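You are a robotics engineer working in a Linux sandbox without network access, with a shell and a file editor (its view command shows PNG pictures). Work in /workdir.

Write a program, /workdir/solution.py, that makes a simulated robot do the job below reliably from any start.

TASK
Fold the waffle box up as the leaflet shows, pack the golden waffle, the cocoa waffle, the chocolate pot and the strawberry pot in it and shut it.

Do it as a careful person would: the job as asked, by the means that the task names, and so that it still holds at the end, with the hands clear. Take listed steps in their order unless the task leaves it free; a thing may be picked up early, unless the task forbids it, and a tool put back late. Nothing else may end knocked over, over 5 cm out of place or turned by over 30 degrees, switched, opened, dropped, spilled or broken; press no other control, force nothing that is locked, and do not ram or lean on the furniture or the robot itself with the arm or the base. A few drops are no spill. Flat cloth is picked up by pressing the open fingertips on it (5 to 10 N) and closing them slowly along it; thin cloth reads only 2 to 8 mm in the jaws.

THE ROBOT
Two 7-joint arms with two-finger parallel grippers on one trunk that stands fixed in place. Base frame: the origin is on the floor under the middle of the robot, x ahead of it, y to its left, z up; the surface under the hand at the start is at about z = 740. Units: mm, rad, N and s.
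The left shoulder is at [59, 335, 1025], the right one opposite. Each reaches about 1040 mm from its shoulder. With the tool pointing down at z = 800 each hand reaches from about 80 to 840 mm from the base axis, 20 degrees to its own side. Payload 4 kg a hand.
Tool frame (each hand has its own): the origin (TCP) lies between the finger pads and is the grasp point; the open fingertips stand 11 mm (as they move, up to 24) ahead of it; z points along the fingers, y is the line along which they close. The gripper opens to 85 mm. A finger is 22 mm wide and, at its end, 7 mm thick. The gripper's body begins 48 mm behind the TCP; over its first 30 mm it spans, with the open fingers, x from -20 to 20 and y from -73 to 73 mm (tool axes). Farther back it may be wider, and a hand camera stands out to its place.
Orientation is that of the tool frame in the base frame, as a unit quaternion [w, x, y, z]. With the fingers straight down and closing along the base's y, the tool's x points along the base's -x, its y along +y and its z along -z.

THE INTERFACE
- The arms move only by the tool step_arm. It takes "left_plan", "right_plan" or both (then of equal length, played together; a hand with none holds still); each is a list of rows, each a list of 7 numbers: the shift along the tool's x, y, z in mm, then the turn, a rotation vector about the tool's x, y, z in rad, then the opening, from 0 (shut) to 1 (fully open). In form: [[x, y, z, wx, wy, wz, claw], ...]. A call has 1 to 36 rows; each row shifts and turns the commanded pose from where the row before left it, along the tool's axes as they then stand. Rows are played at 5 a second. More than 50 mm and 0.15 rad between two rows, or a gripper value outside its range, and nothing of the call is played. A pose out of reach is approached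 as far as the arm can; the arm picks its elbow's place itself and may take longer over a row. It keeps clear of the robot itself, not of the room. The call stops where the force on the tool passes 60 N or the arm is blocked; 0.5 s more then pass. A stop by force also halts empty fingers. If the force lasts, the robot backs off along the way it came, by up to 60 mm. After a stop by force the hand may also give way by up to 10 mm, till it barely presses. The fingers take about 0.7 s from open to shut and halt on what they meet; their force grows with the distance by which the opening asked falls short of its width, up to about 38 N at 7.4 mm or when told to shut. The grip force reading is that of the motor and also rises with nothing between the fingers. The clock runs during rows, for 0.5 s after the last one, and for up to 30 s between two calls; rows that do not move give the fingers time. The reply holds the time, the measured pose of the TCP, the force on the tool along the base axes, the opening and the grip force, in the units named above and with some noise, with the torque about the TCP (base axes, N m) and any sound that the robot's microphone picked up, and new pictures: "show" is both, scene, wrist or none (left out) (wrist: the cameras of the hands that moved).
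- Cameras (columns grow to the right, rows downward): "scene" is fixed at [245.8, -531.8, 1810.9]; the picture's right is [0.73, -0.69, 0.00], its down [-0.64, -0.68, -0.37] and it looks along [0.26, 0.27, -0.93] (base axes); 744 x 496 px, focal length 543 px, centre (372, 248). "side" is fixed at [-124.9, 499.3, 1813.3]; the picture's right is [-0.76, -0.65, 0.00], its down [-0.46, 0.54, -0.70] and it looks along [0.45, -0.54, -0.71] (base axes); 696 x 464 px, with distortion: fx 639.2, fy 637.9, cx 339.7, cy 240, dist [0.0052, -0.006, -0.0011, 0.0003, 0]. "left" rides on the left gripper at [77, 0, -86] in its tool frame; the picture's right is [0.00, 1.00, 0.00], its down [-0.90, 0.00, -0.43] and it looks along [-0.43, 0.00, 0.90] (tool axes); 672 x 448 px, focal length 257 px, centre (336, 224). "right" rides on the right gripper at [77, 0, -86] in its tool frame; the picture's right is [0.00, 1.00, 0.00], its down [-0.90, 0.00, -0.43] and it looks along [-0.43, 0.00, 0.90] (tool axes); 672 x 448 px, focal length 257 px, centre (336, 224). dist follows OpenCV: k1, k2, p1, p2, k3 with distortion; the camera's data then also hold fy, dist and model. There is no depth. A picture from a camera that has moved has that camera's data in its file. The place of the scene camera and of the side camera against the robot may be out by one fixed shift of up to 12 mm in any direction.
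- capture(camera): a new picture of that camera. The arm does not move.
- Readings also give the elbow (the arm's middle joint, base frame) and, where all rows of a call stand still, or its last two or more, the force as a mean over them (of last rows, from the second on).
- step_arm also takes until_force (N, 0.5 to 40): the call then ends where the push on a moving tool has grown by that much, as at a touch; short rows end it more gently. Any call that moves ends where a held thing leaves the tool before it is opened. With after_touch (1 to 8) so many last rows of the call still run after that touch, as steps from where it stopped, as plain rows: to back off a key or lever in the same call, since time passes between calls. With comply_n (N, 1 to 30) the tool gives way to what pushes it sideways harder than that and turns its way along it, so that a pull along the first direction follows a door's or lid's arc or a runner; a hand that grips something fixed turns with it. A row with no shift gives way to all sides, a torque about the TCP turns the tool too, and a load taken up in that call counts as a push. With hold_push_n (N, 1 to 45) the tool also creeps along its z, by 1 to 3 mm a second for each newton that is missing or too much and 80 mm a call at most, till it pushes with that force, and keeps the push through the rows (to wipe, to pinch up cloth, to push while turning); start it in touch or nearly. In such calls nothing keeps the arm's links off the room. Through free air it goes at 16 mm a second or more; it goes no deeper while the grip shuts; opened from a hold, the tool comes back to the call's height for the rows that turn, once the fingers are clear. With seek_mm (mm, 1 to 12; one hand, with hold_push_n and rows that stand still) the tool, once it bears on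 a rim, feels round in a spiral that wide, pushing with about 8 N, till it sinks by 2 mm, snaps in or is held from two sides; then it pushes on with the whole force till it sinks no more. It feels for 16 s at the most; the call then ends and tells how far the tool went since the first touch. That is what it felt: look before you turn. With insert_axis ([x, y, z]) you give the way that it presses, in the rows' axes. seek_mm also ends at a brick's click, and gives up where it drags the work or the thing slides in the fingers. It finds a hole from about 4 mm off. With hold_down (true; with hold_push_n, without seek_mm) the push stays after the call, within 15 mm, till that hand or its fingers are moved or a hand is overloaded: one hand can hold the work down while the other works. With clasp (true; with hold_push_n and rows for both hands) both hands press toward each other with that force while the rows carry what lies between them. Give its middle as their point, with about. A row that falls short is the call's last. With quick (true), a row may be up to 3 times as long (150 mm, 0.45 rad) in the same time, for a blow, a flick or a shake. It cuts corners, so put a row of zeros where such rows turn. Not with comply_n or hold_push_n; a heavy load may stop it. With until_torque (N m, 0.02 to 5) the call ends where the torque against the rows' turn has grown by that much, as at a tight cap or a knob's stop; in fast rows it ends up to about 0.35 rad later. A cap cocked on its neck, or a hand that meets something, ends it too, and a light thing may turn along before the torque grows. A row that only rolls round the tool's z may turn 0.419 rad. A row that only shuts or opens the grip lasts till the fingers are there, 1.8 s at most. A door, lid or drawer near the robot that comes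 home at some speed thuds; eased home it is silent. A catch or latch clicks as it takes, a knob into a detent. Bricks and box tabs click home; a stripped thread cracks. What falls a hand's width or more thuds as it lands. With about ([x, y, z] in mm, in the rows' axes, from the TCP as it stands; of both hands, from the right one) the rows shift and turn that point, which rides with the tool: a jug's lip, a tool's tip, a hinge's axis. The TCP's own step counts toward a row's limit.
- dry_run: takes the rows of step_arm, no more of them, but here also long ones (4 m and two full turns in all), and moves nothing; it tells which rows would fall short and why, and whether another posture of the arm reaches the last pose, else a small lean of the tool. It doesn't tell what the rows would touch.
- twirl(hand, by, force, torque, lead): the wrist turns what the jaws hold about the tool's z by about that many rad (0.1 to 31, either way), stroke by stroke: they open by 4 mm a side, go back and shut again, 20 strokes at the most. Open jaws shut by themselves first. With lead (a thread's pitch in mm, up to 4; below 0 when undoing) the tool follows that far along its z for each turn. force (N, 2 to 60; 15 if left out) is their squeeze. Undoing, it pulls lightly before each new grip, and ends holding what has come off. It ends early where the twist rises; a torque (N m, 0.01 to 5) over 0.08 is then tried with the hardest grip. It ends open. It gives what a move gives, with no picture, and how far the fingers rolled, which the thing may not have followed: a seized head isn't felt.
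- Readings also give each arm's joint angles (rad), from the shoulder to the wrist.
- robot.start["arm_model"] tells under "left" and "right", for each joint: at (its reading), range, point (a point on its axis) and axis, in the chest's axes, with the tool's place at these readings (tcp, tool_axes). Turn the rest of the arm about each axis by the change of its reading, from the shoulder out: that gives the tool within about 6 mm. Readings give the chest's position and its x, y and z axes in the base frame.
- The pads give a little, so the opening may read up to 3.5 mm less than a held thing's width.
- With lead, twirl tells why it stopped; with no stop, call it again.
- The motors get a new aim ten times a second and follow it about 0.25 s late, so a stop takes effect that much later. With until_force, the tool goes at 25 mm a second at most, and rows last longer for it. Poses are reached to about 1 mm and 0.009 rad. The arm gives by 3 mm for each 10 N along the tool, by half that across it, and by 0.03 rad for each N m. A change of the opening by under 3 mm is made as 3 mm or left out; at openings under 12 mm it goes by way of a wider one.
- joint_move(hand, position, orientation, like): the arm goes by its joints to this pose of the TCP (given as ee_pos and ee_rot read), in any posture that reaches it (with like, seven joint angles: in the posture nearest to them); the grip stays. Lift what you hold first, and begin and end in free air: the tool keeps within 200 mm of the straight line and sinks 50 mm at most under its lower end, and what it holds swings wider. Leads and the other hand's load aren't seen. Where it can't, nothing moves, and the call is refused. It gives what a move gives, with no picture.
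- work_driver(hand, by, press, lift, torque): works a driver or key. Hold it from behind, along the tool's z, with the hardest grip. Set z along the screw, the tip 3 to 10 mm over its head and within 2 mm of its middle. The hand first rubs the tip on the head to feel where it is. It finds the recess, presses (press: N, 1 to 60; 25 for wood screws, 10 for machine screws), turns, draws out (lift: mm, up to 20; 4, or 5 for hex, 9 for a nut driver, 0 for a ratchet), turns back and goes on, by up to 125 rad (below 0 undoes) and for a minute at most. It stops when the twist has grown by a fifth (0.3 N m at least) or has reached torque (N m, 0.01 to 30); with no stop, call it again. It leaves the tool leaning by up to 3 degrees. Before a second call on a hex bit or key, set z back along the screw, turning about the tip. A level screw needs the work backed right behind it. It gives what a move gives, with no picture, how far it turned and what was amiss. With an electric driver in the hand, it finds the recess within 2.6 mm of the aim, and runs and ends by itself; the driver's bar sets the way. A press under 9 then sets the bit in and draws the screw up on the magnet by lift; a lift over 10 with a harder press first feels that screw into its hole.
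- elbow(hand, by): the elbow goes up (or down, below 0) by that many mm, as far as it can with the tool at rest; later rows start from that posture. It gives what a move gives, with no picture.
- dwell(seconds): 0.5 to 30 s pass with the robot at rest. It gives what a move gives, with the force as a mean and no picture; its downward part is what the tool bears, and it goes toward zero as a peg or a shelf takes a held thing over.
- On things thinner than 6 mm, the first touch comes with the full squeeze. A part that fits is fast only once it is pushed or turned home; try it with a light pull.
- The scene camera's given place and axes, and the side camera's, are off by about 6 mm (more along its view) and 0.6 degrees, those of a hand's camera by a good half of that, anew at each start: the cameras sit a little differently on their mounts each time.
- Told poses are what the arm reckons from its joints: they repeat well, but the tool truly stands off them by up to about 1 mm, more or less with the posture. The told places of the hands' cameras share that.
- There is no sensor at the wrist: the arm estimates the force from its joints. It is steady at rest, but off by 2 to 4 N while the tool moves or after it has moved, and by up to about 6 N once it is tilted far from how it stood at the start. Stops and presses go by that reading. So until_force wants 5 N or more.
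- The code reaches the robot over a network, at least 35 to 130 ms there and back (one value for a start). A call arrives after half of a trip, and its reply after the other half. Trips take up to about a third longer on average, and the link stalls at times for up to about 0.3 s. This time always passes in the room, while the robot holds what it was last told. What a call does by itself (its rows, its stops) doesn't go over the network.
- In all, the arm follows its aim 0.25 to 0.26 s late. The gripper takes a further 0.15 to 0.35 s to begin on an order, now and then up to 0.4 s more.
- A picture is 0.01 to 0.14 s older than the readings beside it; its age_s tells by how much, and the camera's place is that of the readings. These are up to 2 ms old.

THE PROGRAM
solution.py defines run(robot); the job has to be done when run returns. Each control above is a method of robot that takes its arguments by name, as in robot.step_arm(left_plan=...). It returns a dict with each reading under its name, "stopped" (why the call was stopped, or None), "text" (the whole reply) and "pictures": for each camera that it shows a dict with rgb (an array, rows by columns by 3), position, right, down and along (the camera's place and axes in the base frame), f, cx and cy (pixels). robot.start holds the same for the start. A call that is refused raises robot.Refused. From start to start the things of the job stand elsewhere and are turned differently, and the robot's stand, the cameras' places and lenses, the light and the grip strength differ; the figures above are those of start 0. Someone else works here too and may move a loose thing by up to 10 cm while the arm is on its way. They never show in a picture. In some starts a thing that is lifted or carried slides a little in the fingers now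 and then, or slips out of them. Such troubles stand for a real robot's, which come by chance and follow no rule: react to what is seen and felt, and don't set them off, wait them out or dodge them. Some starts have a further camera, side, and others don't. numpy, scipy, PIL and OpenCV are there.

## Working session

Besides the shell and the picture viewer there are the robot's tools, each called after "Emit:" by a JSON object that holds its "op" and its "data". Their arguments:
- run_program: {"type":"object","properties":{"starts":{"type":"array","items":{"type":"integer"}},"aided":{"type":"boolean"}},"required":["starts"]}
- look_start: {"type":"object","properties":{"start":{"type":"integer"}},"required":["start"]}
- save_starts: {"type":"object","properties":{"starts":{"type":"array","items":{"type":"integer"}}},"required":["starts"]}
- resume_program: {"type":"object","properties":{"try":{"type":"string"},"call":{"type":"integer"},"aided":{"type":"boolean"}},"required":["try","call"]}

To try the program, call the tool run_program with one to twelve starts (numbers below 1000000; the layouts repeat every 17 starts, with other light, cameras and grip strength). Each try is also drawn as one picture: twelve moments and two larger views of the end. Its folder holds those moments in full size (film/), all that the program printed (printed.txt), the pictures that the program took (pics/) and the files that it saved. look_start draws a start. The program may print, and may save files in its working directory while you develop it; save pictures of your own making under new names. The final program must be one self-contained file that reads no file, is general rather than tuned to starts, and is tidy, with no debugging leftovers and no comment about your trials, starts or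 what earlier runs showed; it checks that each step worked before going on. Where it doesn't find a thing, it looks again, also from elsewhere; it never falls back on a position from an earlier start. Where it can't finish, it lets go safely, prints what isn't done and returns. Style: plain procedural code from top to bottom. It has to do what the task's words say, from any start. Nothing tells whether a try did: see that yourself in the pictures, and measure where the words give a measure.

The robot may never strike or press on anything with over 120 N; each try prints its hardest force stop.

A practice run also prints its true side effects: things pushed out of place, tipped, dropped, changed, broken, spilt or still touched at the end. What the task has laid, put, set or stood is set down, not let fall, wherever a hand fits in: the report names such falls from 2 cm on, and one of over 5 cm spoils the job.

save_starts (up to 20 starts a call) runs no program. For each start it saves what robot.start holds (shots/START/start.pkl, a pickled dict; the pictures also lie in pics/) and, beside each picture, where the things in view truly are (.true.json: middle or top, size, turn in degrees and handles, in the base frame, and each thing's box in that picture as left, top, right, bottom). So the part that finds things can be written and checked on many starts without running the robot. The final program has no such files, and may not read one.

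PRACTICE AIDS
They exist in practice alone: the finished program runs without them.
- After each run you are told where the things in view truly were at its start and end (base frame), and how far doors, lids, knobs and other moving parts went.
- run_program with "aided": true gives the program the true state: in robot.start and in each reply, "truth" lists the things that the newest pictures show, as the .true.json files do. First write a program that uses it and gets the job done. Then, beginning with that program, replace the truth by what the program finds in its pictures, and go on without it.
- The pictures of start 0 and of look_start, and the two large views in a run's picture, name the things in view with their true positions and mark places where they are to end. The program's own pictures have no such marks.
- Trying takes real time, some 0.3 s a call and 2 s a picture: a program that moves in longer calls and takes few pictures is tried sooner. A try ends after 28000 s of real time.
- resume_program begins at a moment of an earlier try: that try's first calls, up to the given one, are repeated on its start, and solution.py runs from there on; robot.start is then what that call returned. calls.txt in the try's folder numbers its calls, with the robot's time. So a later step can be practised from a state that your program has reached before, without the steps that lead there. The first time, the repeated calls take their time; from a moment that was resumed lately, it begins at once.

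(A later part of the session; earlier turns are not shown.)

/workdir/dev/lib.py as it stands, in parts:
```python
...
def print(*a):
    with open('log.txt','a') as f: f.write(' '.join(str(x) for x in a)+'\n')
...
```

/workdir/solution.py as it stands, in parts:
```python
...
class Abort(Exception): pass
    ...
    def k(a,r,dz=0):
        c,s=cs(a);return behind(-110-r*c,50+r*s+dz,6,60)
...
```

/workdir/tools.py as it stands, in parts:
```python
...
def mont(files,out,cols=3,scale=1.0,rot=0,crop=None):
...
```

```bash
cd /workdir; cat dev/steps.py
```

```text
def B_(p): return S['B'][1].T@(p-S['B'][0])
def edge(hinge,out,yaw,away,w=60,lean=2.5,roll=15):
    d=rot(Z,out)@X;e=rot(Z,away)@X
    R=rot(S['B'][1]@np.cross(Z,e),roll)@ori(yaw,lean,out)
    side=np.sign((S['B'][1]@d)@R[:,1]);x=11*np.sign(-R[2,0])
    def f(a,r,dz=0,off=0):
        c,s=cs(a); P=V(*hinge,0.2+dz)+r*(c*d+s*Z)+off*(s*d-c*Z)
        return (*tip(W(*P),R,x,w/2*side,tipz(w)),w/85)
    return f
def ang(n): return S['T'].get('waffle box '+n,{}).get('now',-999)
def catch(h,f,L,dep=9,top=70):
    go(h,f(0,L+10,top),f(0,L+8,15),f(0,L+6,2),f(0,L+4,-4))
    go(h,f(0,L-dep,-4),step=2.5)
def arc(f,L,amax,dep=9):
    return [f(0,L-dep,0),*[f(a,L-dep) for a in (5,12,20,28,36)],*[f(a,L-11,0,1) for a in range(46,amax-6,14)],f(amax,L-11,0,1)]
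def side(sg,amax=160):
    L=53.1;f=edge((88.4*sg,-5),90-90*sg,90,-90,lean=5);name=('left' if sg>0 else 'right')+' side'
    for k in range(4):
        catch('right',f,L)
        r=go('right',*arc(f,L,amax))
        print('max',ang(name))
        go('right',f(135,L-8),f(110,L-8),f(90,L-5),f(70,L+2),f(65,L+15),f(65,L+15,30))
        print('rest',ang(name))
        if ang(name)>50: break
def ear(h,sg,end,yaw,sigma=70,amax=160,t=16,r=36):
    c,s=cs(sigma);up=V(c*sg,0,s);n=V(-s*sg,0,c);e=V(0,end,0)
    R=ori(yaw,12,90*end);sn=('left' if sg>0 else 'right');name=sn+(' front' if end>0 else ' back')+' ear'
    def f(a,off=13,t=t):
        c,s=cs(a);P=V(88.4*sg,90*end,0)+t*up+r*(c*e+s*n)+off*(s*e-c*n)
        return tip(W(*P),R)
    p,_=f(0,34)
    go(h,(p+70*Z,R),(p,R),claw=0)
    go(h,*[f(a) for a in range(0,amax+1,16)])
    print('max',ang(name),ang(sn+' side'))
    go(h,f(130),f(100),f(85),(f(85)[0]+70*Z,R))
    print('rest',ang(name),ang(sn+' side'))

def angs(*ns): return ' '.join(f"{n}={ang(n):.0f}" for n in ns)
def front():
    h='left';L=52;N=('front wall','wall top','inner wall','left side','right side','left front ear','right front ear')
    rep=lambda t:print(t,f1([ang(n) for n in N],0))
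    f=edge((0,151),90,180,180,lean=5,w=50)
    catch(h,f,L)
    g=edge((0,148),90,180,180,lean=5,w=50)
    go(h,*arc(f,L,60));rep('60')
    go(h,*[g(a,43,2,1) for a in (75,90,105,120)]);rep('120')
    go(h,*[g(a,41,4,1) for a in (135,150,165,176)]);rep('176')
    shot(h)
    go(h,g(150,42,4),g(120,44,3),g(90,46,3),g(70,52),g(60,62),g(60,62,30));rep('rest')
    shot('side',h)
FN=('front wall','wall top','inner wall','left side','right side','left front ear','right front ear')
def rep(t,N=FN): print('  ',t,f1([ang(n) for n in N],0))
def outer(v,w,lean,gap,u=0):
    R=ori(180,lean,90);side=np.sign(S['B'][1][:,1]@R[:,1])
    return (*tip(W(u,v,w),R,0,gap/2*side,tipz(gap)),gap/85)
def roll_in():
    h='left';L=59.7
    f=edge((0,92),90,180,180,lean=8,w=85,roll=0)
    go(h,f(0,L+16,75),f(0,L+14,15),f(0,L+8,2),f(0,L+4,-2))
    go(h,f(0,L-6,-2),step=2.5);rep('catch')
    go(h,*[f(a,L-6) for a in (0,6,13,20,28,36)]);rep('36')
    go(h,*[f(a,L-9,0,1) for a in (46,60)]);rep('60')
    go(h,*[f(a,L-12,0,1) for a in (70,80,90)]);rep('90')
    shot(h)
    go(h,outer(93,45,28,85),outer(93,45,28,42),outer(93,45,28,42));rep('over')
    shot('side')
    for w,lean,gap in ((45,10,40),(40,0,36),(32,0,28),(24,0,20),(18,0,14),(14,0,8),(14,0,0)):
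        go(h,outer(93,w,lean,gap),outer(93,w,lean,gap));rep(gap)
    shot('side',h)
def ramp(f,keys,steps):
    "poses f(*values) for values interpolated through keys, with steps rows between each pair"
    out=[]
    for a,b,n in zip(keys,keys[1:],steps):
        out+=[f(*(V(*a)+(V(*b)-V(*a))*k/n)) for k in range(1,n+1)]
    return out
def brace(h,fu,fv,N=36):
    "shift the holding hand's aim until the box pushes it sideways by (fu,fv)"
    for k in range(2):
        F=S['B'][1].T@np.array(S['r'][h+'_wrist_force'])
        d=S['B'][1]@V(F[0]-fu,F[1]-fv,0)/1.6
        if np.linalg.norm(d)<1.5: break
        p,R=S['cmd'][h]
        play({h:[(p+d/2,R,0)]+[(p+d,R,0)]*4},hold_push_n=N,hold_down=True,insert_axis=[float(x) for x in R.T@-Z])
def side(sg,amax=148,t=6):
    L=53.1;f=edge((88.4*sg,-5),90-90*sg,90,-90,lean=5);name=('left' if sg>0 else 'right')+' side'
    for k in range(4):
        catch('right',f,L,10)
        r=go('right',*arc(f,L,amax,10))
        print('max',ang(name))
        if ang(name)>100: dwell(t)
        go('right',f(135,L-8),f(110,L-8),f(90,L-5),f(75,L+2),f(70,L+15),f(70,L+15,30))
        print('rest',ang(name))
        if ang(name)>50: break
def ear(h,sg,end,yaw,sigma=82,amax=150,t=16,r=36,wait=3):
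    c,s=cs(sigma);up=V(c*sg,0,s);n=V(-s*sg,0,c);e=V(0,end,0)
    R=ori(yaw,12,90*end);sn=('left' if sg>0 else 'right');name=sn+(' front' if end>0 else ' back')+' ear'
    def f(a,off=13,t=t):
        c,s=cs(a);P=V(88.4*sg,90*end,0)+t*up+r*(c*e+s*n)+off*(s*e-c*n)
        return tip(W(*P),R)
    p,_=f(0,34)
    go(h,(p+70*Z,R),(p,R),*[f(a) for a in np.linspace(0,amax,11)],claw=0)
    dwell(wait)
    print('max',ang(name),ang(sn+' side'))
    go(h,f(130),f(100),f(85),(f(85)[0]+70*Z,R))
    print('rest',ang(name),ang(sn+' side'))
def precrease(t=5):
    h='left';L=52
    f=edge((0,151),90,180,180,lean=5,w=50)
    catch(h,f,L)
    g=edge((0,148),90,180,180,lean=5,w=50)
    go(h,*arc(f,L,60),*[g(a,43,2,1) for a in (75,90,105,120)],*[g(a,41,4,1) for a in (135,150,165,176)]);rep('176')
    dwell(t)
    go(h,g(150,42,4),g(120,44,3),g(90,46,3),g(70,52),g(60,62),g(60,62,30));rep('rest')
def raise_front():
    h='left';L=59.7
    f=edge((0,92),90,180,180,lean=8,w=85,roll=0)
    go(h,f(0,L+16,75),f(0,L+14,15),f(0,L+8,2),f(0,L+4,-2))
    go(h,f(0,L-6,-2),step=2.5);rep('catch')
    go(h,*[f(a,L-6) for a in (0,6,13,20,28,36)]);rep('36')
    go(h,f(46,L-9,0,1),f(60,L-12,0,1));rep('60')
def steps(h,f,keys,n=2):
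    for a,b in zip(keys,keys[1:]):
        go(h,*ramp(f,[a,b],[n if np.isscalar(n) else n[keys.index(b)-1]]));rep(b)
def sand(u,v,z,tilt,gap):
    R=ori(180,tilt,180)
    return (*tip(W(u,v,z),R,-11 if tilt else 0,0,tipz(gap)),gap/85)
LN=('back wall','lid','left lid wing','right lid wing','lid flap')
def fold(h,name,hinge,out,yaw,away,L,amax,t,w=50):
    f=edge(hinge,out,yaw,away,lean=5,w=w)
    for k in range(4):
        catch(h,f,L,10)
        go(h,*arc(f,L,amax,10))
        print('max',ang(name))
        if ang(name)>80: dwell(t)
        go(h,*[f(a,L-8) for a in range(int(amax)-20,70,-20)],f(65,L+2),f(60,L+15),f(60,L+15,40))
        print('rest',ang(name))
        if ang(name)>40: break
def give(h,p,R):
    q,_=ik(h,p,R);p1,_,pts,axs=fk(h,q);J=np.cross(axs,p1-pts);z=R[:,2]
    return 0.16*np.eye(3)+0.14*np.outer(z,z)+J.T@np.diag([1e-6]*4+[1.67e-6]*3)@J
def pushed(h,pose,F):
    "the aim at which the tool, stopped at pose, pushes with F (box frame)"
    return (pose[0]+give(h,*pose[:2])@S['B'][1]@V(*F),*pose[1:])
def hold(h,u,v,R,N=34,fu=0,fv=0):
    low=7*abs(R[2,1])+11*abs(R[2,0])
    c=tip(W(u,v,1.4+low),R);S['hold']=c
    go(h,(c[0]+20*Z,R),(c[0]+4*Z,R),c,claw=0)
    brace(h,fu,fv,N)
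def brace(h,fu,fv,N=34):
    a=pushed(h,S['hold'],(fu,fv,-N));go(h,a,a,step=5)
def release(h,z=120):
    p,R=S['hold'];go(h,(p,R),(p+10*Z,R),(p+z*Z,R))
def lift_lid(h,top=40):
    def f(a,lean,gap,up=0):
        c,s=cs(a);fl=cs(102);r=18+up
        dv,dz=-231-r*fl[0],r*fl[1]
        return (*tip(W(0,-92+dv*c+dz*s,0.7+dz*c-dv*s),ori(180,lean,90),0,0,tipz(gap)),gap/85)
    go(h,f(0,6,30,80),f(0,6,30,30),f(0,6,30),f(0,6,30));go(h,*[f(0,6,0)]*5);rep('grip',LN)
    go(h,*ramp(f,[(0,6,0),(top,top-4,0)],[10]));rep('lifted',LN)
    dwell(3)
    go(h,*[f(top,top-4,30)]*5,f(top,top-4,30,40));rep('released',LN)
def sweep(a,lean=35,s=160,yaw=180):
    "closed fingertips behind the lid, which stands at a degrees from the table"
    off=8+0.25*max(0,55-a);c,sn=cs(a)
    hv,hz=(-92-54*c,54*sn) if a<90 else (-92,54)
    if a>90: off=8-3*(a-90)/90
    return (*tip(W(0,hv-s*c-off*sn,max(6,0.7+hz+s*sn-off*c)),ori(yaw,lean,-90)),0)
def lidang():
    T=S['T'];out=''
    for n in ('waffle box lid',):
        if n in T:
            d=B_(V(*T[n]['pivot']));b=np.degrees(np.arctan2(d[2]-1,-92-d[1]));out+=f"bw~{b:.0f} lid={T[n]['now']:.0f}"
    print('   ',out,angs('left lid wing','right lid wing','lid flap'))
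def raise_lid(top=104,t=4):
    h='right';L=177.7
    f=edge((0,-146),-90,180,180,lean=6,w=70,roll=0)
    go(h,f(0,L+16,90),f(0,L+14,15),f(0,L+8,2),f(0,L+4,-2))
    go(h,f(0,L-6,-2),step=2.5)
    go(h,*[f(a,L-6) for a in (0,2,5,9,14,20,28,36)],f(46,L-8,0,1),f(58,L-11,0,1),*[f(a,L-14,0,1) for a in np.linspace(70,top,4)])
    dwell(t);lidang()
    go(h,*[f(a,L-10,0,1) for a in (90,75,62)],f(52,L),f(50,L+25),f(50,L+25,50));lidang()
def stick(v,z,lean):
    "closed fingers, flat side toward +v; (v,z) is the tip's leading edge"
    R=ori(90,lean,-90)
    return (*tip(W(0,v,z),R,-11),0)
def behind(v,w,lean,gap,u=0):
    R=ori(180,lean,-90);side=-np.sign(S['B'][1][:,1]@R[:,1])
    return (*tip(W(u,v,w),R,0,gap/2*side,tipz(gap)),gap/85)
def raise_lid(t=5):
    h='right';L=177.7
    def f(a,r,lean=6,dz=0):
        c,s=cs(a);return behind(-146-r*c,0.2+dz+r*s,lean,70)
    go(h,f(0,L+16,6,90),f(0,L+14,6,15),f(0,L+8,6,2),f(0,L+4,6,-2))
    go(h,f(0,L-6,6,-2),step=2.5)
    go(h,*[f(a,L-6) for a in (0,2,5,9,14,20,28,36)],f(46,L-8),f(58,L-11,10),f(70,L-14,16),f(80,L-15,22),f(90,L-15,28));lidang()
    go(h,*ramp(behind,[(-146,163,28,70),(-146,163,28,36),(-146,163,14,29),(-146,160,0,23),(-146,155,0,16),(-146,151,0,10),(-146,149,0,0),(-146,149,0,0)],[6,3,3,2,2,2,3]));lidang()
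    def g(b,gap=0,lean=0):
        c,s=cs(b);lean=7*b/90;lc,ls=cs(lean);return behind(-92-54*c-149*ls,149*lc+54*s+b/90,lean,gap)
    for bb in ((8,16,24,32),(45,60,75,88)):
        go(h,*[g(b) for b in bb]);lidang()
    dwell(t);lidang()
    shot('side')
    go(h,*ramp(behind,[(-112,203,7,0),(-114,206,7,25),(-116,212,6,60)],[3,3]));lidang()
    def k(a,r,dz=0):
        c,s=cs(a);return behind(-110-r*c,50+r*s+dz,6,60)
    go(h,*[k(a,165) for a in (85,75,65,55)],k(48,180),k(48,200,30));lidang()
def flat(yaw): return rot(Z,yaw)@DOWN
def grip_log(h):
    r=S['r'];print('   w',r[h+'_gripper_width'],'f',r[h+'_gripper_force'],r[h+'_wrist_force'])
def pack(name,u,v,squeeze,yaw=None):
    h='left';t=S['T'][name];c=V(*t['centre']);wd=t['size'][1];g=wd-squeeze
    R=flat(t['yaw']+180 if yaw is None else yaw);up=8 if yaw is None else 10
    p=V(c[0],c[1],744+up+tipz(g))
    go(h,(p+110*Z,R),(p+25*Z,R),(p,R),claw=(wd+14)/85)
    go(h,(p,R),claw=g/85);still(h,3);grip_log(h)
    R1=ori(180);q=W(u,v,1.4+up+tipz(g))
    go(h,(p+20*Z,R),(p+100*Z,R),(W(u,max(v,20),135),R1),(q+70*Z,R1),(q+15*Z,R1))
    go(h,(q,R1),step=5);grip_log(h)
    go(h,(q,R1),claw=(wd+4)/85);still(h,2)
    go(h,(q+30*Z,R1),(q+70*Z,R1),(W(u,max(v,20),135),R1));shot(h)
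    print(name,f1(B_(V(*S['T'][name]['centre']))),S['T'][name]['yaw'],S['T'][name]['tilt'])
def pack_all():
    h='left'
    go('right',(W(0,-300,330),ori(180)))
    go(h,(W(0,40,200),ori(180)),(V(370,270,960),flat(180)),claw=1);shot(h)
    pack('golden waffle',-26.5,-34,4.5)
    pack('cocoa waffle',-26.5,30,4.5)
    pack('chocolate pot',49.5,-34,4,135)
    pack('strawberry pot',49.5,30,4,135)
def raise_lid(t=4):
    h='right'
    def f(b,l,lean,gap,up=0,pull=0):
        F=V(0,-92-(54+pull)*cs(b)[0]-177*cs(b+l)[0],0.7+(54+pull)*cs(b)[1]+177*cs(b+l)[1])
        R=ori(180,lean,90)
        return (*tip(W(*F),R,0,0,tipz(gap)+12+up),gap/85)
    go(h,f(0,0,0,56,90),f(0,0,0,56,30),f(0,0,0,56));go(h,*ramp(f,[(0,0,0,56),(0,0,0,0),(0,0,0,0)],[5,3]));lidang()
    go(h,*ramp(f,[(0,0,0,0),(3,30,10,0),(8,60,22,0),(10,75,28,0)],[4,4,3]));lidang()
    dwell(1)
    go(h,*ramp(f,[(10,75,28,0,0,0),(30,55,30,0,0,1),(55,30,30,0,0,2),(80,8,30,0,0,2)],[3,3,3]));lidang()
    dwell(t);lidang()
    shot('side')
    go(h,*ramp(f,[(80,8,30,0),(55,22,26,0),(30,32,22,0)],[3,3]));lidang()
    go(h,*ramp(f,[(30,32,22,0,0),(30,32,22,40,0),(30,32,22,40,60)],[4,3]));lidang()
def guide(v,z,lean,gap=0):
    "left hand, flat side toward -v; (v,z) is the tip's leading edge"
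    R=ori(270,lean,90)
    return (*tip(W(0,v,z),R,-11,0,tipz(gap)),gap/85)
def onlid(lam,s,lean=0):
    c,sn=cs(lam);return stick(-92+s*sn-0.7*c,54.2+s*c+0.7*sn,lean)
```

```bash
cd /workdir; for r in 034 035 039 040 042 054 055; do echo "=== $r"; d=$(ls -d runs/$r*); sed -n '/^def main/,$p' $d/solution.py | cut -c1-260; done; cat tools.py
```

```text
=== 034
def main():
    S['quiet']=0;S['q']=0
    brace('left',-4,0)
    side(1);log(['left'])
    brace('left',4,0)
    side(-1);log(['left'])
    shot('scene');true_frame()
    S['quiet']=1
    ear('right',-1,-1,180)
    ear('right',1,-1,180)
    Rh=ori(180,28,-90)
    go('right',tip(W(0,-100,150),Rh))
    unhold('left')
    go('left',tip(W(0,150,130),ori(180,12,90)))
    hold('right',0,-65,Rh,36)
    shot('scene');true_frame()
    ear('left',-1,1,180)
    ear('left',1,1,180)
    S['quiet']=0
    brace('right',0,-4)
    shot('scene');true_frame()
=== 035
def main():
    S['quiet']=0;S['q']=0;h='left'
    precrease()
    raise_front()
    go(h,outer(112,36,25,85),outer(100,38,36,85),outer(93,38,36,85));rep('up')
    shot('side')
    steps(h,outer,[(93,38,36,85),(93,38,36,40),(93,38,24,34),(93,37,12,28),(93,35,0,23),(93,30,0,16),(93,26,0,10),(93,24,0,0),(93,24,0,0)],[10,2,2,2,2,2,2,2])
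    shot('side',h)
=== 039
def main():
    S['quiet']=0;S['q']=1;h='left'
    R=ori(180);go(h,*[tip(W(0,90,28),R)+(9/85,)]*6);rep('loose')
    go(h,*ramp(sand,[(-11,90,28,0.01,9),(30,90,16,42,9)],[10]));rep('tilted')
    shot('side')
    S['q']=0
    for z in (10,6,2,-2,-6,-10,-14):
        go(h,*[sand(30,90,z,42,9)]*2);rep(z)
    for v in (92,94,88):
        go(h,*[sand(30,v,z,42,9)]*2);rep(v)
    shot('side',h)
=== 040
def main():
    S['quiet']=0;S['q']=0;h='left'
    go(h,*[sand(30,90,-14,42,0)]*5);rep('shut')
    go(h,*[sand(30,90,-18,42,0)]*3);rep('deeper')
    go(h,*[sand(30,90,-14,42,14)]*6);rep('open')
    go(h,*[sand(30,90,10,42,14)]*3);rep('up')
    go(h,*[sand(30,90,20,42,40)]*5);rep('wide')
    shot('side',h)
=== 042
def main():
    S['quiet']=1;S['q']=1;h='left'
    go(h,sand(0,90,80,42,40),tip(W(0,90,150),ori(180,30,90)))
    unhold('right')
    go('right',tip(W(0,-330,200),ori(180)))
    shot('scene','right');true_frame()
    S['quiet']=0
    Rh=ori(180,38,90)
    go(h,tip(W(0,-120,150),Rh),tip(W(0,-200,70),Rh),claw=0)
    hold(h,0,-200,Rh,34,0,-4);S['q']=0
    fold('right','lid flap',(0,-323),-90,180,180,46,172,6,w=40)
    brace(h,4,0)
    fold('right','left lid wing',(85.3,-255),0,90,-90,45.7,135,3)
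    brace(h,-4,0)
    fold('right','right lid wing',(-85.3,-255),180,90,-90,45.7,135,3)
    go('right',tip(W(0,-330,170),ori(180)))
    release(h)
    Rh=ori(180,30,90)
    go(h,tip(W(0,30,120),Rh))
    shot('scene','right');true_frame()
    hold(h,0,20,Rh,25)
    shot('side','scene','right')
=== 054
def main():
    S['quiet']=1;h='left'
    fold('right','lid flap',(0,-323),-90,180,180,46,135,3,w=40)
    brace(h,4,0)
    fold('right','left lid wing',(85.3,-255),0,90,-90,45.7,160,6)
    brace(h,-4,0)
    fold('right','right lid wing',(-85.3,-255),180,90,-90,45.7,160,6)
    go('right',tip(W(0,-330,170),ori(180)))
    release(h)
    Rh=ori(180,18,90)
    go(h,tip(W(0,18,120),Rh))
    shot('scene','right');true_frame()
    S['quiet']=0
    hold(h,0,18,Rh,24)
    shot('scene')
    raise_lid()
    release('left',100)
    S['quiet']=1
    pack_all()
    S['quiet']=0;S['q']=1
    go(h,guide(130,120,10),guide(115,40,15),guide(95,15,15))
    h='right'
    go(h,stick(-290,240,10),stick(-290,110,15),stick(-240,38,15));shot('scene');lidang()
    for v,z,l in ((-150,36,15),(-125,40,12),(-108,44,10),(-98,45,8),(-92,45,6)):
        go(h,stick(v,z,l),step=15);lidang()
    go(h,stick(-92,52,4),stick(-89,59,2),stick(-80,68,0),step=4);lidang()
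    shot('side','scene')
=== 055
def main():
    S['quiet']=0;S['q']=0;L='left';h='right'
    go(h,onlid(55,22),step=5);lidang()
    go(L,guide(140,30,12),guide(135,60,4));shot(L);lidang()
    go(h,onlid(60,25),onlid(64,45),onlid(68,70),step=8);lidang()
    for v in (115,105,95,88,83):
        go(L,guide(v,60,4),step=4);lidang()
    shot('side','scene')
    for a in (72,76,80):
        go(h,onlid(a,70),step=3);lidang()
    go(L,guide(100,64,4),guide(130,100,10),step=8);lidang()
    go(h,onlid(84,90),onlid(88,120),onlid(92,150),step=8);lidang()
    dwell(8);lidang()
    go(h,stick(58,75,0),step=5);lidang()
    go(h,stick(0,250,0),step=15);lidang()
    dwell(10)
    shot('scene','side');lidang()
import json, pickle, glob
import numpy as np
def cam(path):
    c=json.load(open(path))
    for k in ('position','right','down','along'): c[k]=np.array(c[k],float)
    return c
def ray(c,u,v):
    d=c['along']+c['right']*(u-c['cx'])/c['f']+c['down']*(v-c['cy'])/c.get('fy',c['f'])
    return d/np.linalg.norm(d)
def onz(c,u,v,z):
    d=ray(c,u,v); return c['position']+d*(z-c['position'][2])/d[2]
def tri(obs):
    A=np.zeros((3,3));b=np.zeros(3)
    for c,u,v in obs:
        d=ray(c,u,v);M=np.eye(3)-np.outer(d,d);A+=M;b+=M@c['position']
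    return np.linalg.solve(A,b)
def proj(c,P):
    P=np.asarray(P,float)-c['position']
    z=P@c['along']
    return np.stack([c['cx']+c['f']*(P@c['right'])/z,c['cy']+c.get('fy',c['f'])*(P@c['down'])/z],-1)
from PIL import Image, ImageDraw
def mont(files,out,cols=3,scale=1.0,rot=0,crop=None):
    ims=[Image.open(f).convert('RGB') if isinstance(f,str) else f for f in files]
    if crop: ims=[i.crop(crop) for i in ims]
    if rot: ims=[i.rotate(rot,expand=True) for i in ims]
    ims=[i.resize((int(i.width*scale),int(i.height*scale)),Image.LANCZOS) for i in ims]
    W=max(i.width for i in ims);H=max(i.height for i in ims)
    M=Image.new('RGB',(W*cols,H*((len(ims)+cols-1)//cols)))
    for k,i in enumerate(ims):
        M.paste(i,((k%cols)*W,(k//cols)*H))
        if isinstance(files[k],str): ImageDraw.Draw(M).text(((k%cols)*W+3,(k//cols)*H+3),files[k].split('/')[-1],fill=(255,255,0))
    M.save(out)
import cv2
def ortho(img,c,org,ang,xr,yr,s=2,z=742):
    a=np.radians(ang);ex=np.array([np.cos(a),np.sin(a),0]);ey=np.array([-np.sin(a),np.cos(a),0])
    X,Y=np.meshgrid(np.arange(xr[0],xr[1],1/s),np.arange(yr[1],yr[0],-1/s))
    P=np.array([org[0],org[1],z])+X[...,None]*ex+Y[...,None]*ey
    uv=proj(c,P).astype(np.float32)
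    return cv2.remap(img,uv[...,0],uv[...,1],cv2.INTER_CUBIC)
```

```bash
cd /workdir; python3 - <<'E'
import pickle,json,glob,numpy as np
fr=pickle.load(open('frames.pkl','rb'))
for s in range(17):
    T={}
    for f in sorted(glob.glob(f'shots/{s}/pics/*.true.json')):
        d=json.load(open(f))
        if isinstance(d,dict): d=d.get('things',d)
        for t in d: T[t['name']]=t
    st=pickle.load(open(f'shots/{s}/start.pkl','rb'))
    c,y=fr[s]
    print(s,np.round(c[:2]),round(y,1),list(st['pictures']),' | '.join(f"{n[:12]} {np.round(t['centre'][:2]).astype(int).tolist()} {t.get('yaw'):.0f}" for n,t in T.items() if not n.startswith('waffle box') and 'centre' in t))
E
```

```text
0 [ 505. -321.] 4.4 ['scene', 'right', 'left', 'side'] golden waffl [567, 50] -96 | cocoa waffle [481, 67] -105 | chocolate po [405, 125] -101 | strawberry p [389, 42] -101 | order tray [483, 66] -101
1 [ 495. -201.] -7.2 ['scene', 'right', 'left', 'side'] golden waffl [567, 167] -80 | cocoa waffle [479, 160] -89 | chocolate po [391, 195] -85 | strawberry p [398, 111] -85 | order tray [482, 160] -85
2 [ 492. -183.] -28.6 ['scene', 'right', 'left', 'side'] golden waffl [622, 131] -89 | cocoa waffle [535, 136] -98 | chocolate po [452, 184] -94 | strawberry p [447, 100] -94
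3 [ 458. -256.] -6.7 ['scene', 'right', 'left', 'side'] golden waffl [528, 114] -84 | cocoa waffle [440, 112] -93 | chocolate po [354, 153] -89 | strawberry p [356, 69] -89 | order tray [443, 112] -89
4 [ 409. -206.] 24.0 ['scene', 'right', 'left', 'side'] golden waffl [518, 153] -84 | cocoa waffle [430, 152] -93 | chocolate po [344, 192] -89 | strawberry p [345, 108] -89 | order tray [433, 152] -89
5 [ 410. -227.] -8.2 ['scene', 'right', 'left', 'side'] golden waffl [526, 143] -91 | cocoa waffle [438, 152] -100 | chocolate po [358, 202] -96 | strawberry p [349, 118] -96 | order tray [441, 151] -96
6 [ 413. -226.] -19.8 ['scene', 'right', 'left', 'side'] golden waffl [513, 168] -77 | cocoa waffle [426, 156] -86 | chocolate po [336, 186] -82 | strawberry p [348, 103] -82 | order tray [429, 157] -82
7 [ 487. -274.] 4.4 ['scene', 'right', 'left', 'side'] golden waffl [613, 112] -85 | cocoa waffle [525, 112] -94 | chocolate po [440, 154] -90 | strawberry p [440, 70] -90 | order tray [528, 112] -90
8 [ 544. -212.] -15.8 ['scene', 'right', 'left', 'side'] golden waffl [627, 180] -77 | cocoa waffle [540, 168] -86 | chocolate po [450, 198] -82 | strawberry p [461, 115] -82 | order tray [543, 168] -82
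9 [365. -75.] 1.9 ['scene', 'right', 'left', 'side'] golden waffl [532, 246] -87 | cocoa waffle [444, 249] -96 | chocolate po [361, 294] -92 | strawberry p [358, 210] -92
10 [ 480. -144.] -24.0 ['scene', 'right', 'left', 'side'] golden waffl [580, 197] -96 | cocoa waffle [493, 213] -105 | chocolate po [418, 270] -101 | strawberry p [402, 188] -101 | order tray [496, 213] -101
11 [ 539. -197.] -9.0 ['scene', 'right', 'left', 'side'] golden waffl [620, 149] -98 | cocoa waffle [534, 169] -107 | chocolate po [461, 230] -103 | strawberry p [442, 148] -103 | order tray [537, 169] -103
12 [427. -95.] -7.5 ['scene', 'right', 'left', 'side'] golden waffl [527, 274] -84 | cocoa waffle [439, 272] -93 | chocolate po [353, 312] -89 | strawberry p [355, 228] -89 | order tray [442, 272] -89
13 [ 535. -164.] -7.3 ['scene', 'right', 'left', 'side'] golden waffl [627, 160] -86 | cocoa waffle [539, 161] -95 | chocolate po [455, 205] -91 | strawberry p [453, 121] -91 | order tray [542, 161] -91
14 [ 454. -208.] -23.7 ['scene', 'right', 'left', 'side'] golden waffl [578, 113] -90 | cocoa waffle [491, 121] -99 | chocolate po [410, 171] -95 | strawberry p [402, 88] -95 | order tray [494, 121] -95
15 [ 480. -211.] -9.2 ['scene', 'right', 'left', 'side'] golden waffl [567, 90] -97 | cocoa waffle [481, 107] -106 | chocolate po [406, 166] -102 | strawberry p [389, 83] -102 | order tray [484, 107] -102
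16 [ 499. -205.] 17.4 ['scene', 'right', 'left', 'side'] golden waffl [574, 170] -85 | cocoa waffle [486, 170] -94 | chocolate po [401, 213] -90 | strawberry p [400, 129] -90 | order tray [489, 170] -90
```

```bash
cd /workdir; python3 - <<'E'
import pickle,json,glob,numpy as np
from tools import *
st=pickle.load(open('shots/0/start.pkl','rb'))
for h in ('left','right'):
    m=st['arm_model'][h];print(h,np.round(np.degrees(m['range'])).tolist())
print([k for k in st])
fr=pickle.load(open('frames.pkl','rb'))
for s in range(17):
    T={}
    for f in sorted(glob.glob(f'shots/{s}/pics/*.true.json')):
        d=json.load(open(f))
        if isinstance(d,dict): d=d.get('things',d)
        for t in d: T[t['name']]=t
    if s==0: print({k:v for k,v in T.items() if not k.startswith('waffle box ')})
    print(s,T['waffle box']['centre'][2],T['golden waffle']['centre'][2],end='; ')
mont([f'shots/{s}/pics/000_right.png' for s in range(0,17)][:12],'v/a.png',3,0.7)
E
sed -n '/^def main/,$p' runs/018*/solution.py; cat kin.py | head -50
```

```text
left [[-175.0, 175.0], [-126.0, 126.0], [-175.0, 175.0], [2.0, 145.0], [-175.0, 175.0], [-117.0, 117.0], [-175.0, 175.0]]
right [[-175.0, 175.0], [-126.0, 126.0], [-175.0, 175.0], [2.0, 145.0], [-175.0, 175.0], [-117.0, 117.0], [-175.0, 175.0]]
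['stopped', 'text', 'time', 'left_ee_pos', 'left_ee_rot', 'left_wrist_force', 'left_wrist_torque', 'left_gripper_width', 'left_gripper_force', 'left_joint angles', 'left_elbow', 'right_ee_pos', 'right_ee_rot', 'right_wrist_force', 'right_wrist_torque', 'right_gripper_width', 'right_gripper_force', 'right_joint angles', 'right_elbow', 'chest position', 'chest axes', 'pictures', 'arm_model']
{'waffle box': {'name': 'waffle box', 'centre': [505.0, -321.0, 741.0], 'size': [177.0, 184.0, 2.0], 'yaw': -176.0, 'tilt': 0, 'foot_top_z': [740.0, 742.0], 'box': [308, 212, 416, 292]}, 'golden waffle': {'name': 'golden waffle', 'centre': [567.0, 50.0, 754.0], 'size': [94.0, 53.0, 21.0], 'yaw': -96.0, 'tilt': 0, 'foot_top_z': [744.0, 765.0], 'box': [203, 313, 248, 352]}, 'cocoa waffle': {'name': 'cocoa waffle', 'centre': [481.0, 67.0, 754.0], 'size': [92.0, 55.0, 21.0], 'yaw': -105.0, 'tilt': 0, 'foot_top_z': [744.0, 765.0], 'box': [225, 341, 273, 381]}, 'chocolate pot': {'name': 'chocolate pot', 'centre': [405.0, 125.0, 755.0], 'size': [48.0, 48.0, 23.0], 'yaw': -101.0, 'tilt': 0, 'foot_top_z': [744.0, 767.0], 'box': [241, 388, 268, 415]}, 'strawberry pot': {'name': 'strawberry pot', 'centre': [389.0, 42.0, 755.0], 'size': [48.0, 48.0, 23.0], 'yaw': -101.0, 'tilt': 0, 'foot_top_z': [744.0, 767.0], 'box': [279, 364, 304, 390]}, 'order tray': {'name': 'order tray', 'centre': [483.0, 66.0, 746.0], 'size': [200.0, 270.0, 13.0], 'yaw': -101.0, 'tilt': 0, 'foot_top_z': [740.0, 753.0], 'box': [173, 296, 329, 434]}}
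0 741.0 754.0; 1 741.0 754.0; 2 741.0 754.0; 3 741.0 754.0; 4 741.0 754.0; 5 741.0 754.0; 6 741.0 754.0; 7 741.0 754.0; 8 741.0 754.0; 9 741.0 754.0; 10 741.0 754.0; 11 741.0 754.0; 12 741.0 754.0; 13 741.0 754.0; 14 741.0 754.0; 15 741.0 754.0; 16 741.0 754.0; def main():
    S['q']=1
    R=ori(90)
    go('right',tip(W(0,-40,20),R,z=11.4),tip(W(100,-60,200),R))
    shot('scene','right');true_frame()
    Rh=ori(180,30,90)
    go('left',tip(W(0,50,100),Rh),claw=0)
    hold('left',0,50,Rh)
    shot('scene');true_frame()
    S['q']=0
    L=53.1
    for yaw,lean,w,down,roll in ((90,2,85,-5,0),(90,4,40,-5,0),(90,2,85,-3,0),(90,2.5,60,-4,15),(270,2,85,-3,0),(270,4,40,-1.3,0)):
        print('--',yaw,lean,w,down,roll)
        f=padpose((88.4,-20),0,yaw,lean,w,roll)
        go('right',f(0,L+10,60),f(0,L+9,15),f(0,L+8,2),f(0,L+7,down))
        go('right',f(0,L-3,down),step=2.5)
        go('right',f(0,L-6,down),step=2.5)
        go('right',f(0,L-6,0),*[f(a,L-6) for a in (3,7,12)])
        shot('right')
        go('right',f(12,L+10),f(0,L+10,60))
        go('right',f(0,L-15,30),f(0,L-15,0),f(0,L-15,0),f(0,L-15,60))
import numpy as np
from scipy.spatial.transform import Rotation as Rot
def fk(m,q):
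    R=np.eye(3);t=np.zeros(3);pts=[];axs=[]
    for a,p,d in zip(np.array(m['axis'],float),np.array(m['point'],float),np.array(q)-m['at']):
        a=a/np.linalg.norm(a)
        pts.append(R@p+t);axs.append(R@a)
        Q=Rot.from_rotvec(a*d).as_matrix()
        t=R@(p-Q@p)+t;R=R@Q
    return R@m['tcp']+t,R@np.array(m['tool_axes']).T,np.array(pts),np.array(axs)
```

View /workdir/v/a.png

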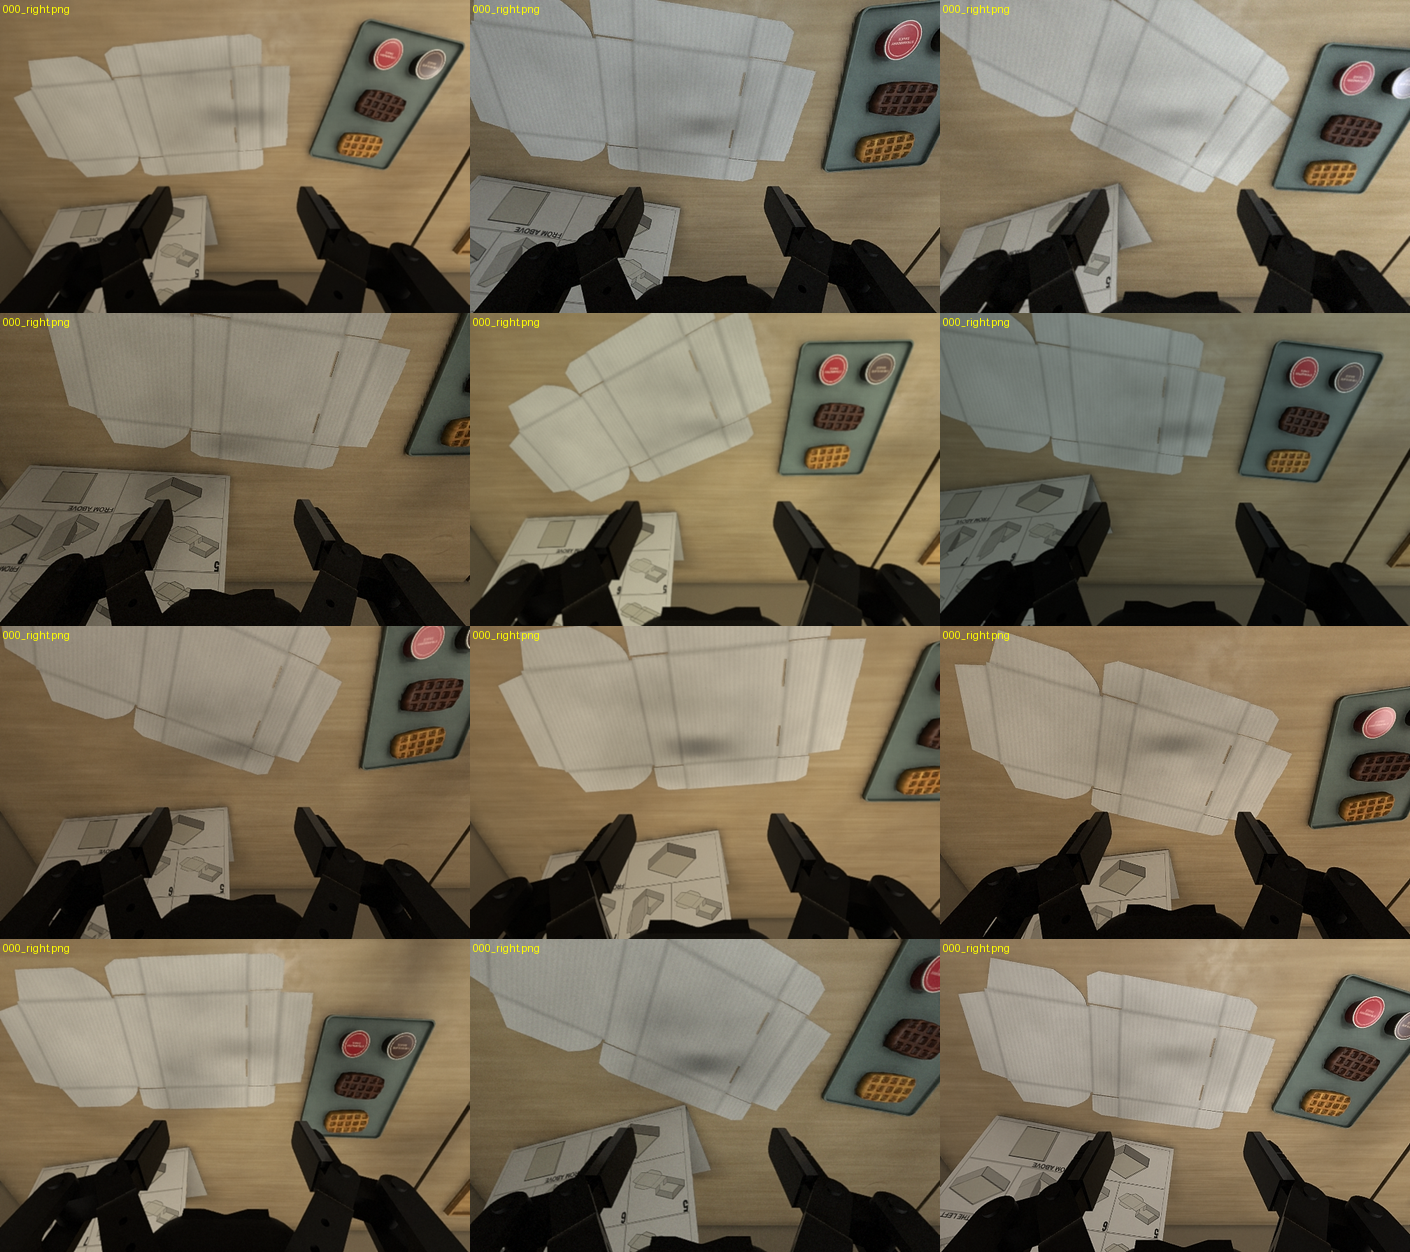

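```bash
cd /workdir
ls runs/054*/pics runs/055*/pics runs/042*/pics | tr '\n' ' '; python3 - <<'E'
from tools import *
a=sorted(glob.glob('runs/054*/pics/*right.png'))[-1:]+sorted(glob.glob('runs/054*/pics/*left.png'))[-5:][::2]+sorted(glob.glob('runs/055*/pics/*left.png'))[-1:]+sorted(glob.glob('runs/055*/pics/*scene.png'))[-1:]
mont(a,'v/a.png',2,1)
E
```

```text
runs/042_start12/pics: 122_scene.json 122_scene.png 123_right.json 123_right.png 152_scene.json 152_scene.png 153_right.json 153_right.png 156_side.json 156_side.png 157_scene.json 157_scene.png 158_right.json 158_right.png  runs/054_start12/pics: 154_scene.json 154_scene.png 155_right.json 155_right.png 158_scene.json 158_scene.png 166_side.json 166_side.png 172_left.json 172_left.png 182_left.json 182_left.png 192_left.json 192_left.png 202_left.json 202_left.png 212_left.json 212_left.png 216_scene.json 216_scene.png 223_side.json 223_side.png 224_scene.json 224_scene.png  runs/055_start12/pics: 226_scene.json 226_scene.png 229_left.json 229_left.png 236_side.json 236_side.png 237_scene.json 237_scene.png 248_scene.json 248_scene.png 249_side.json 249_side.png 
```

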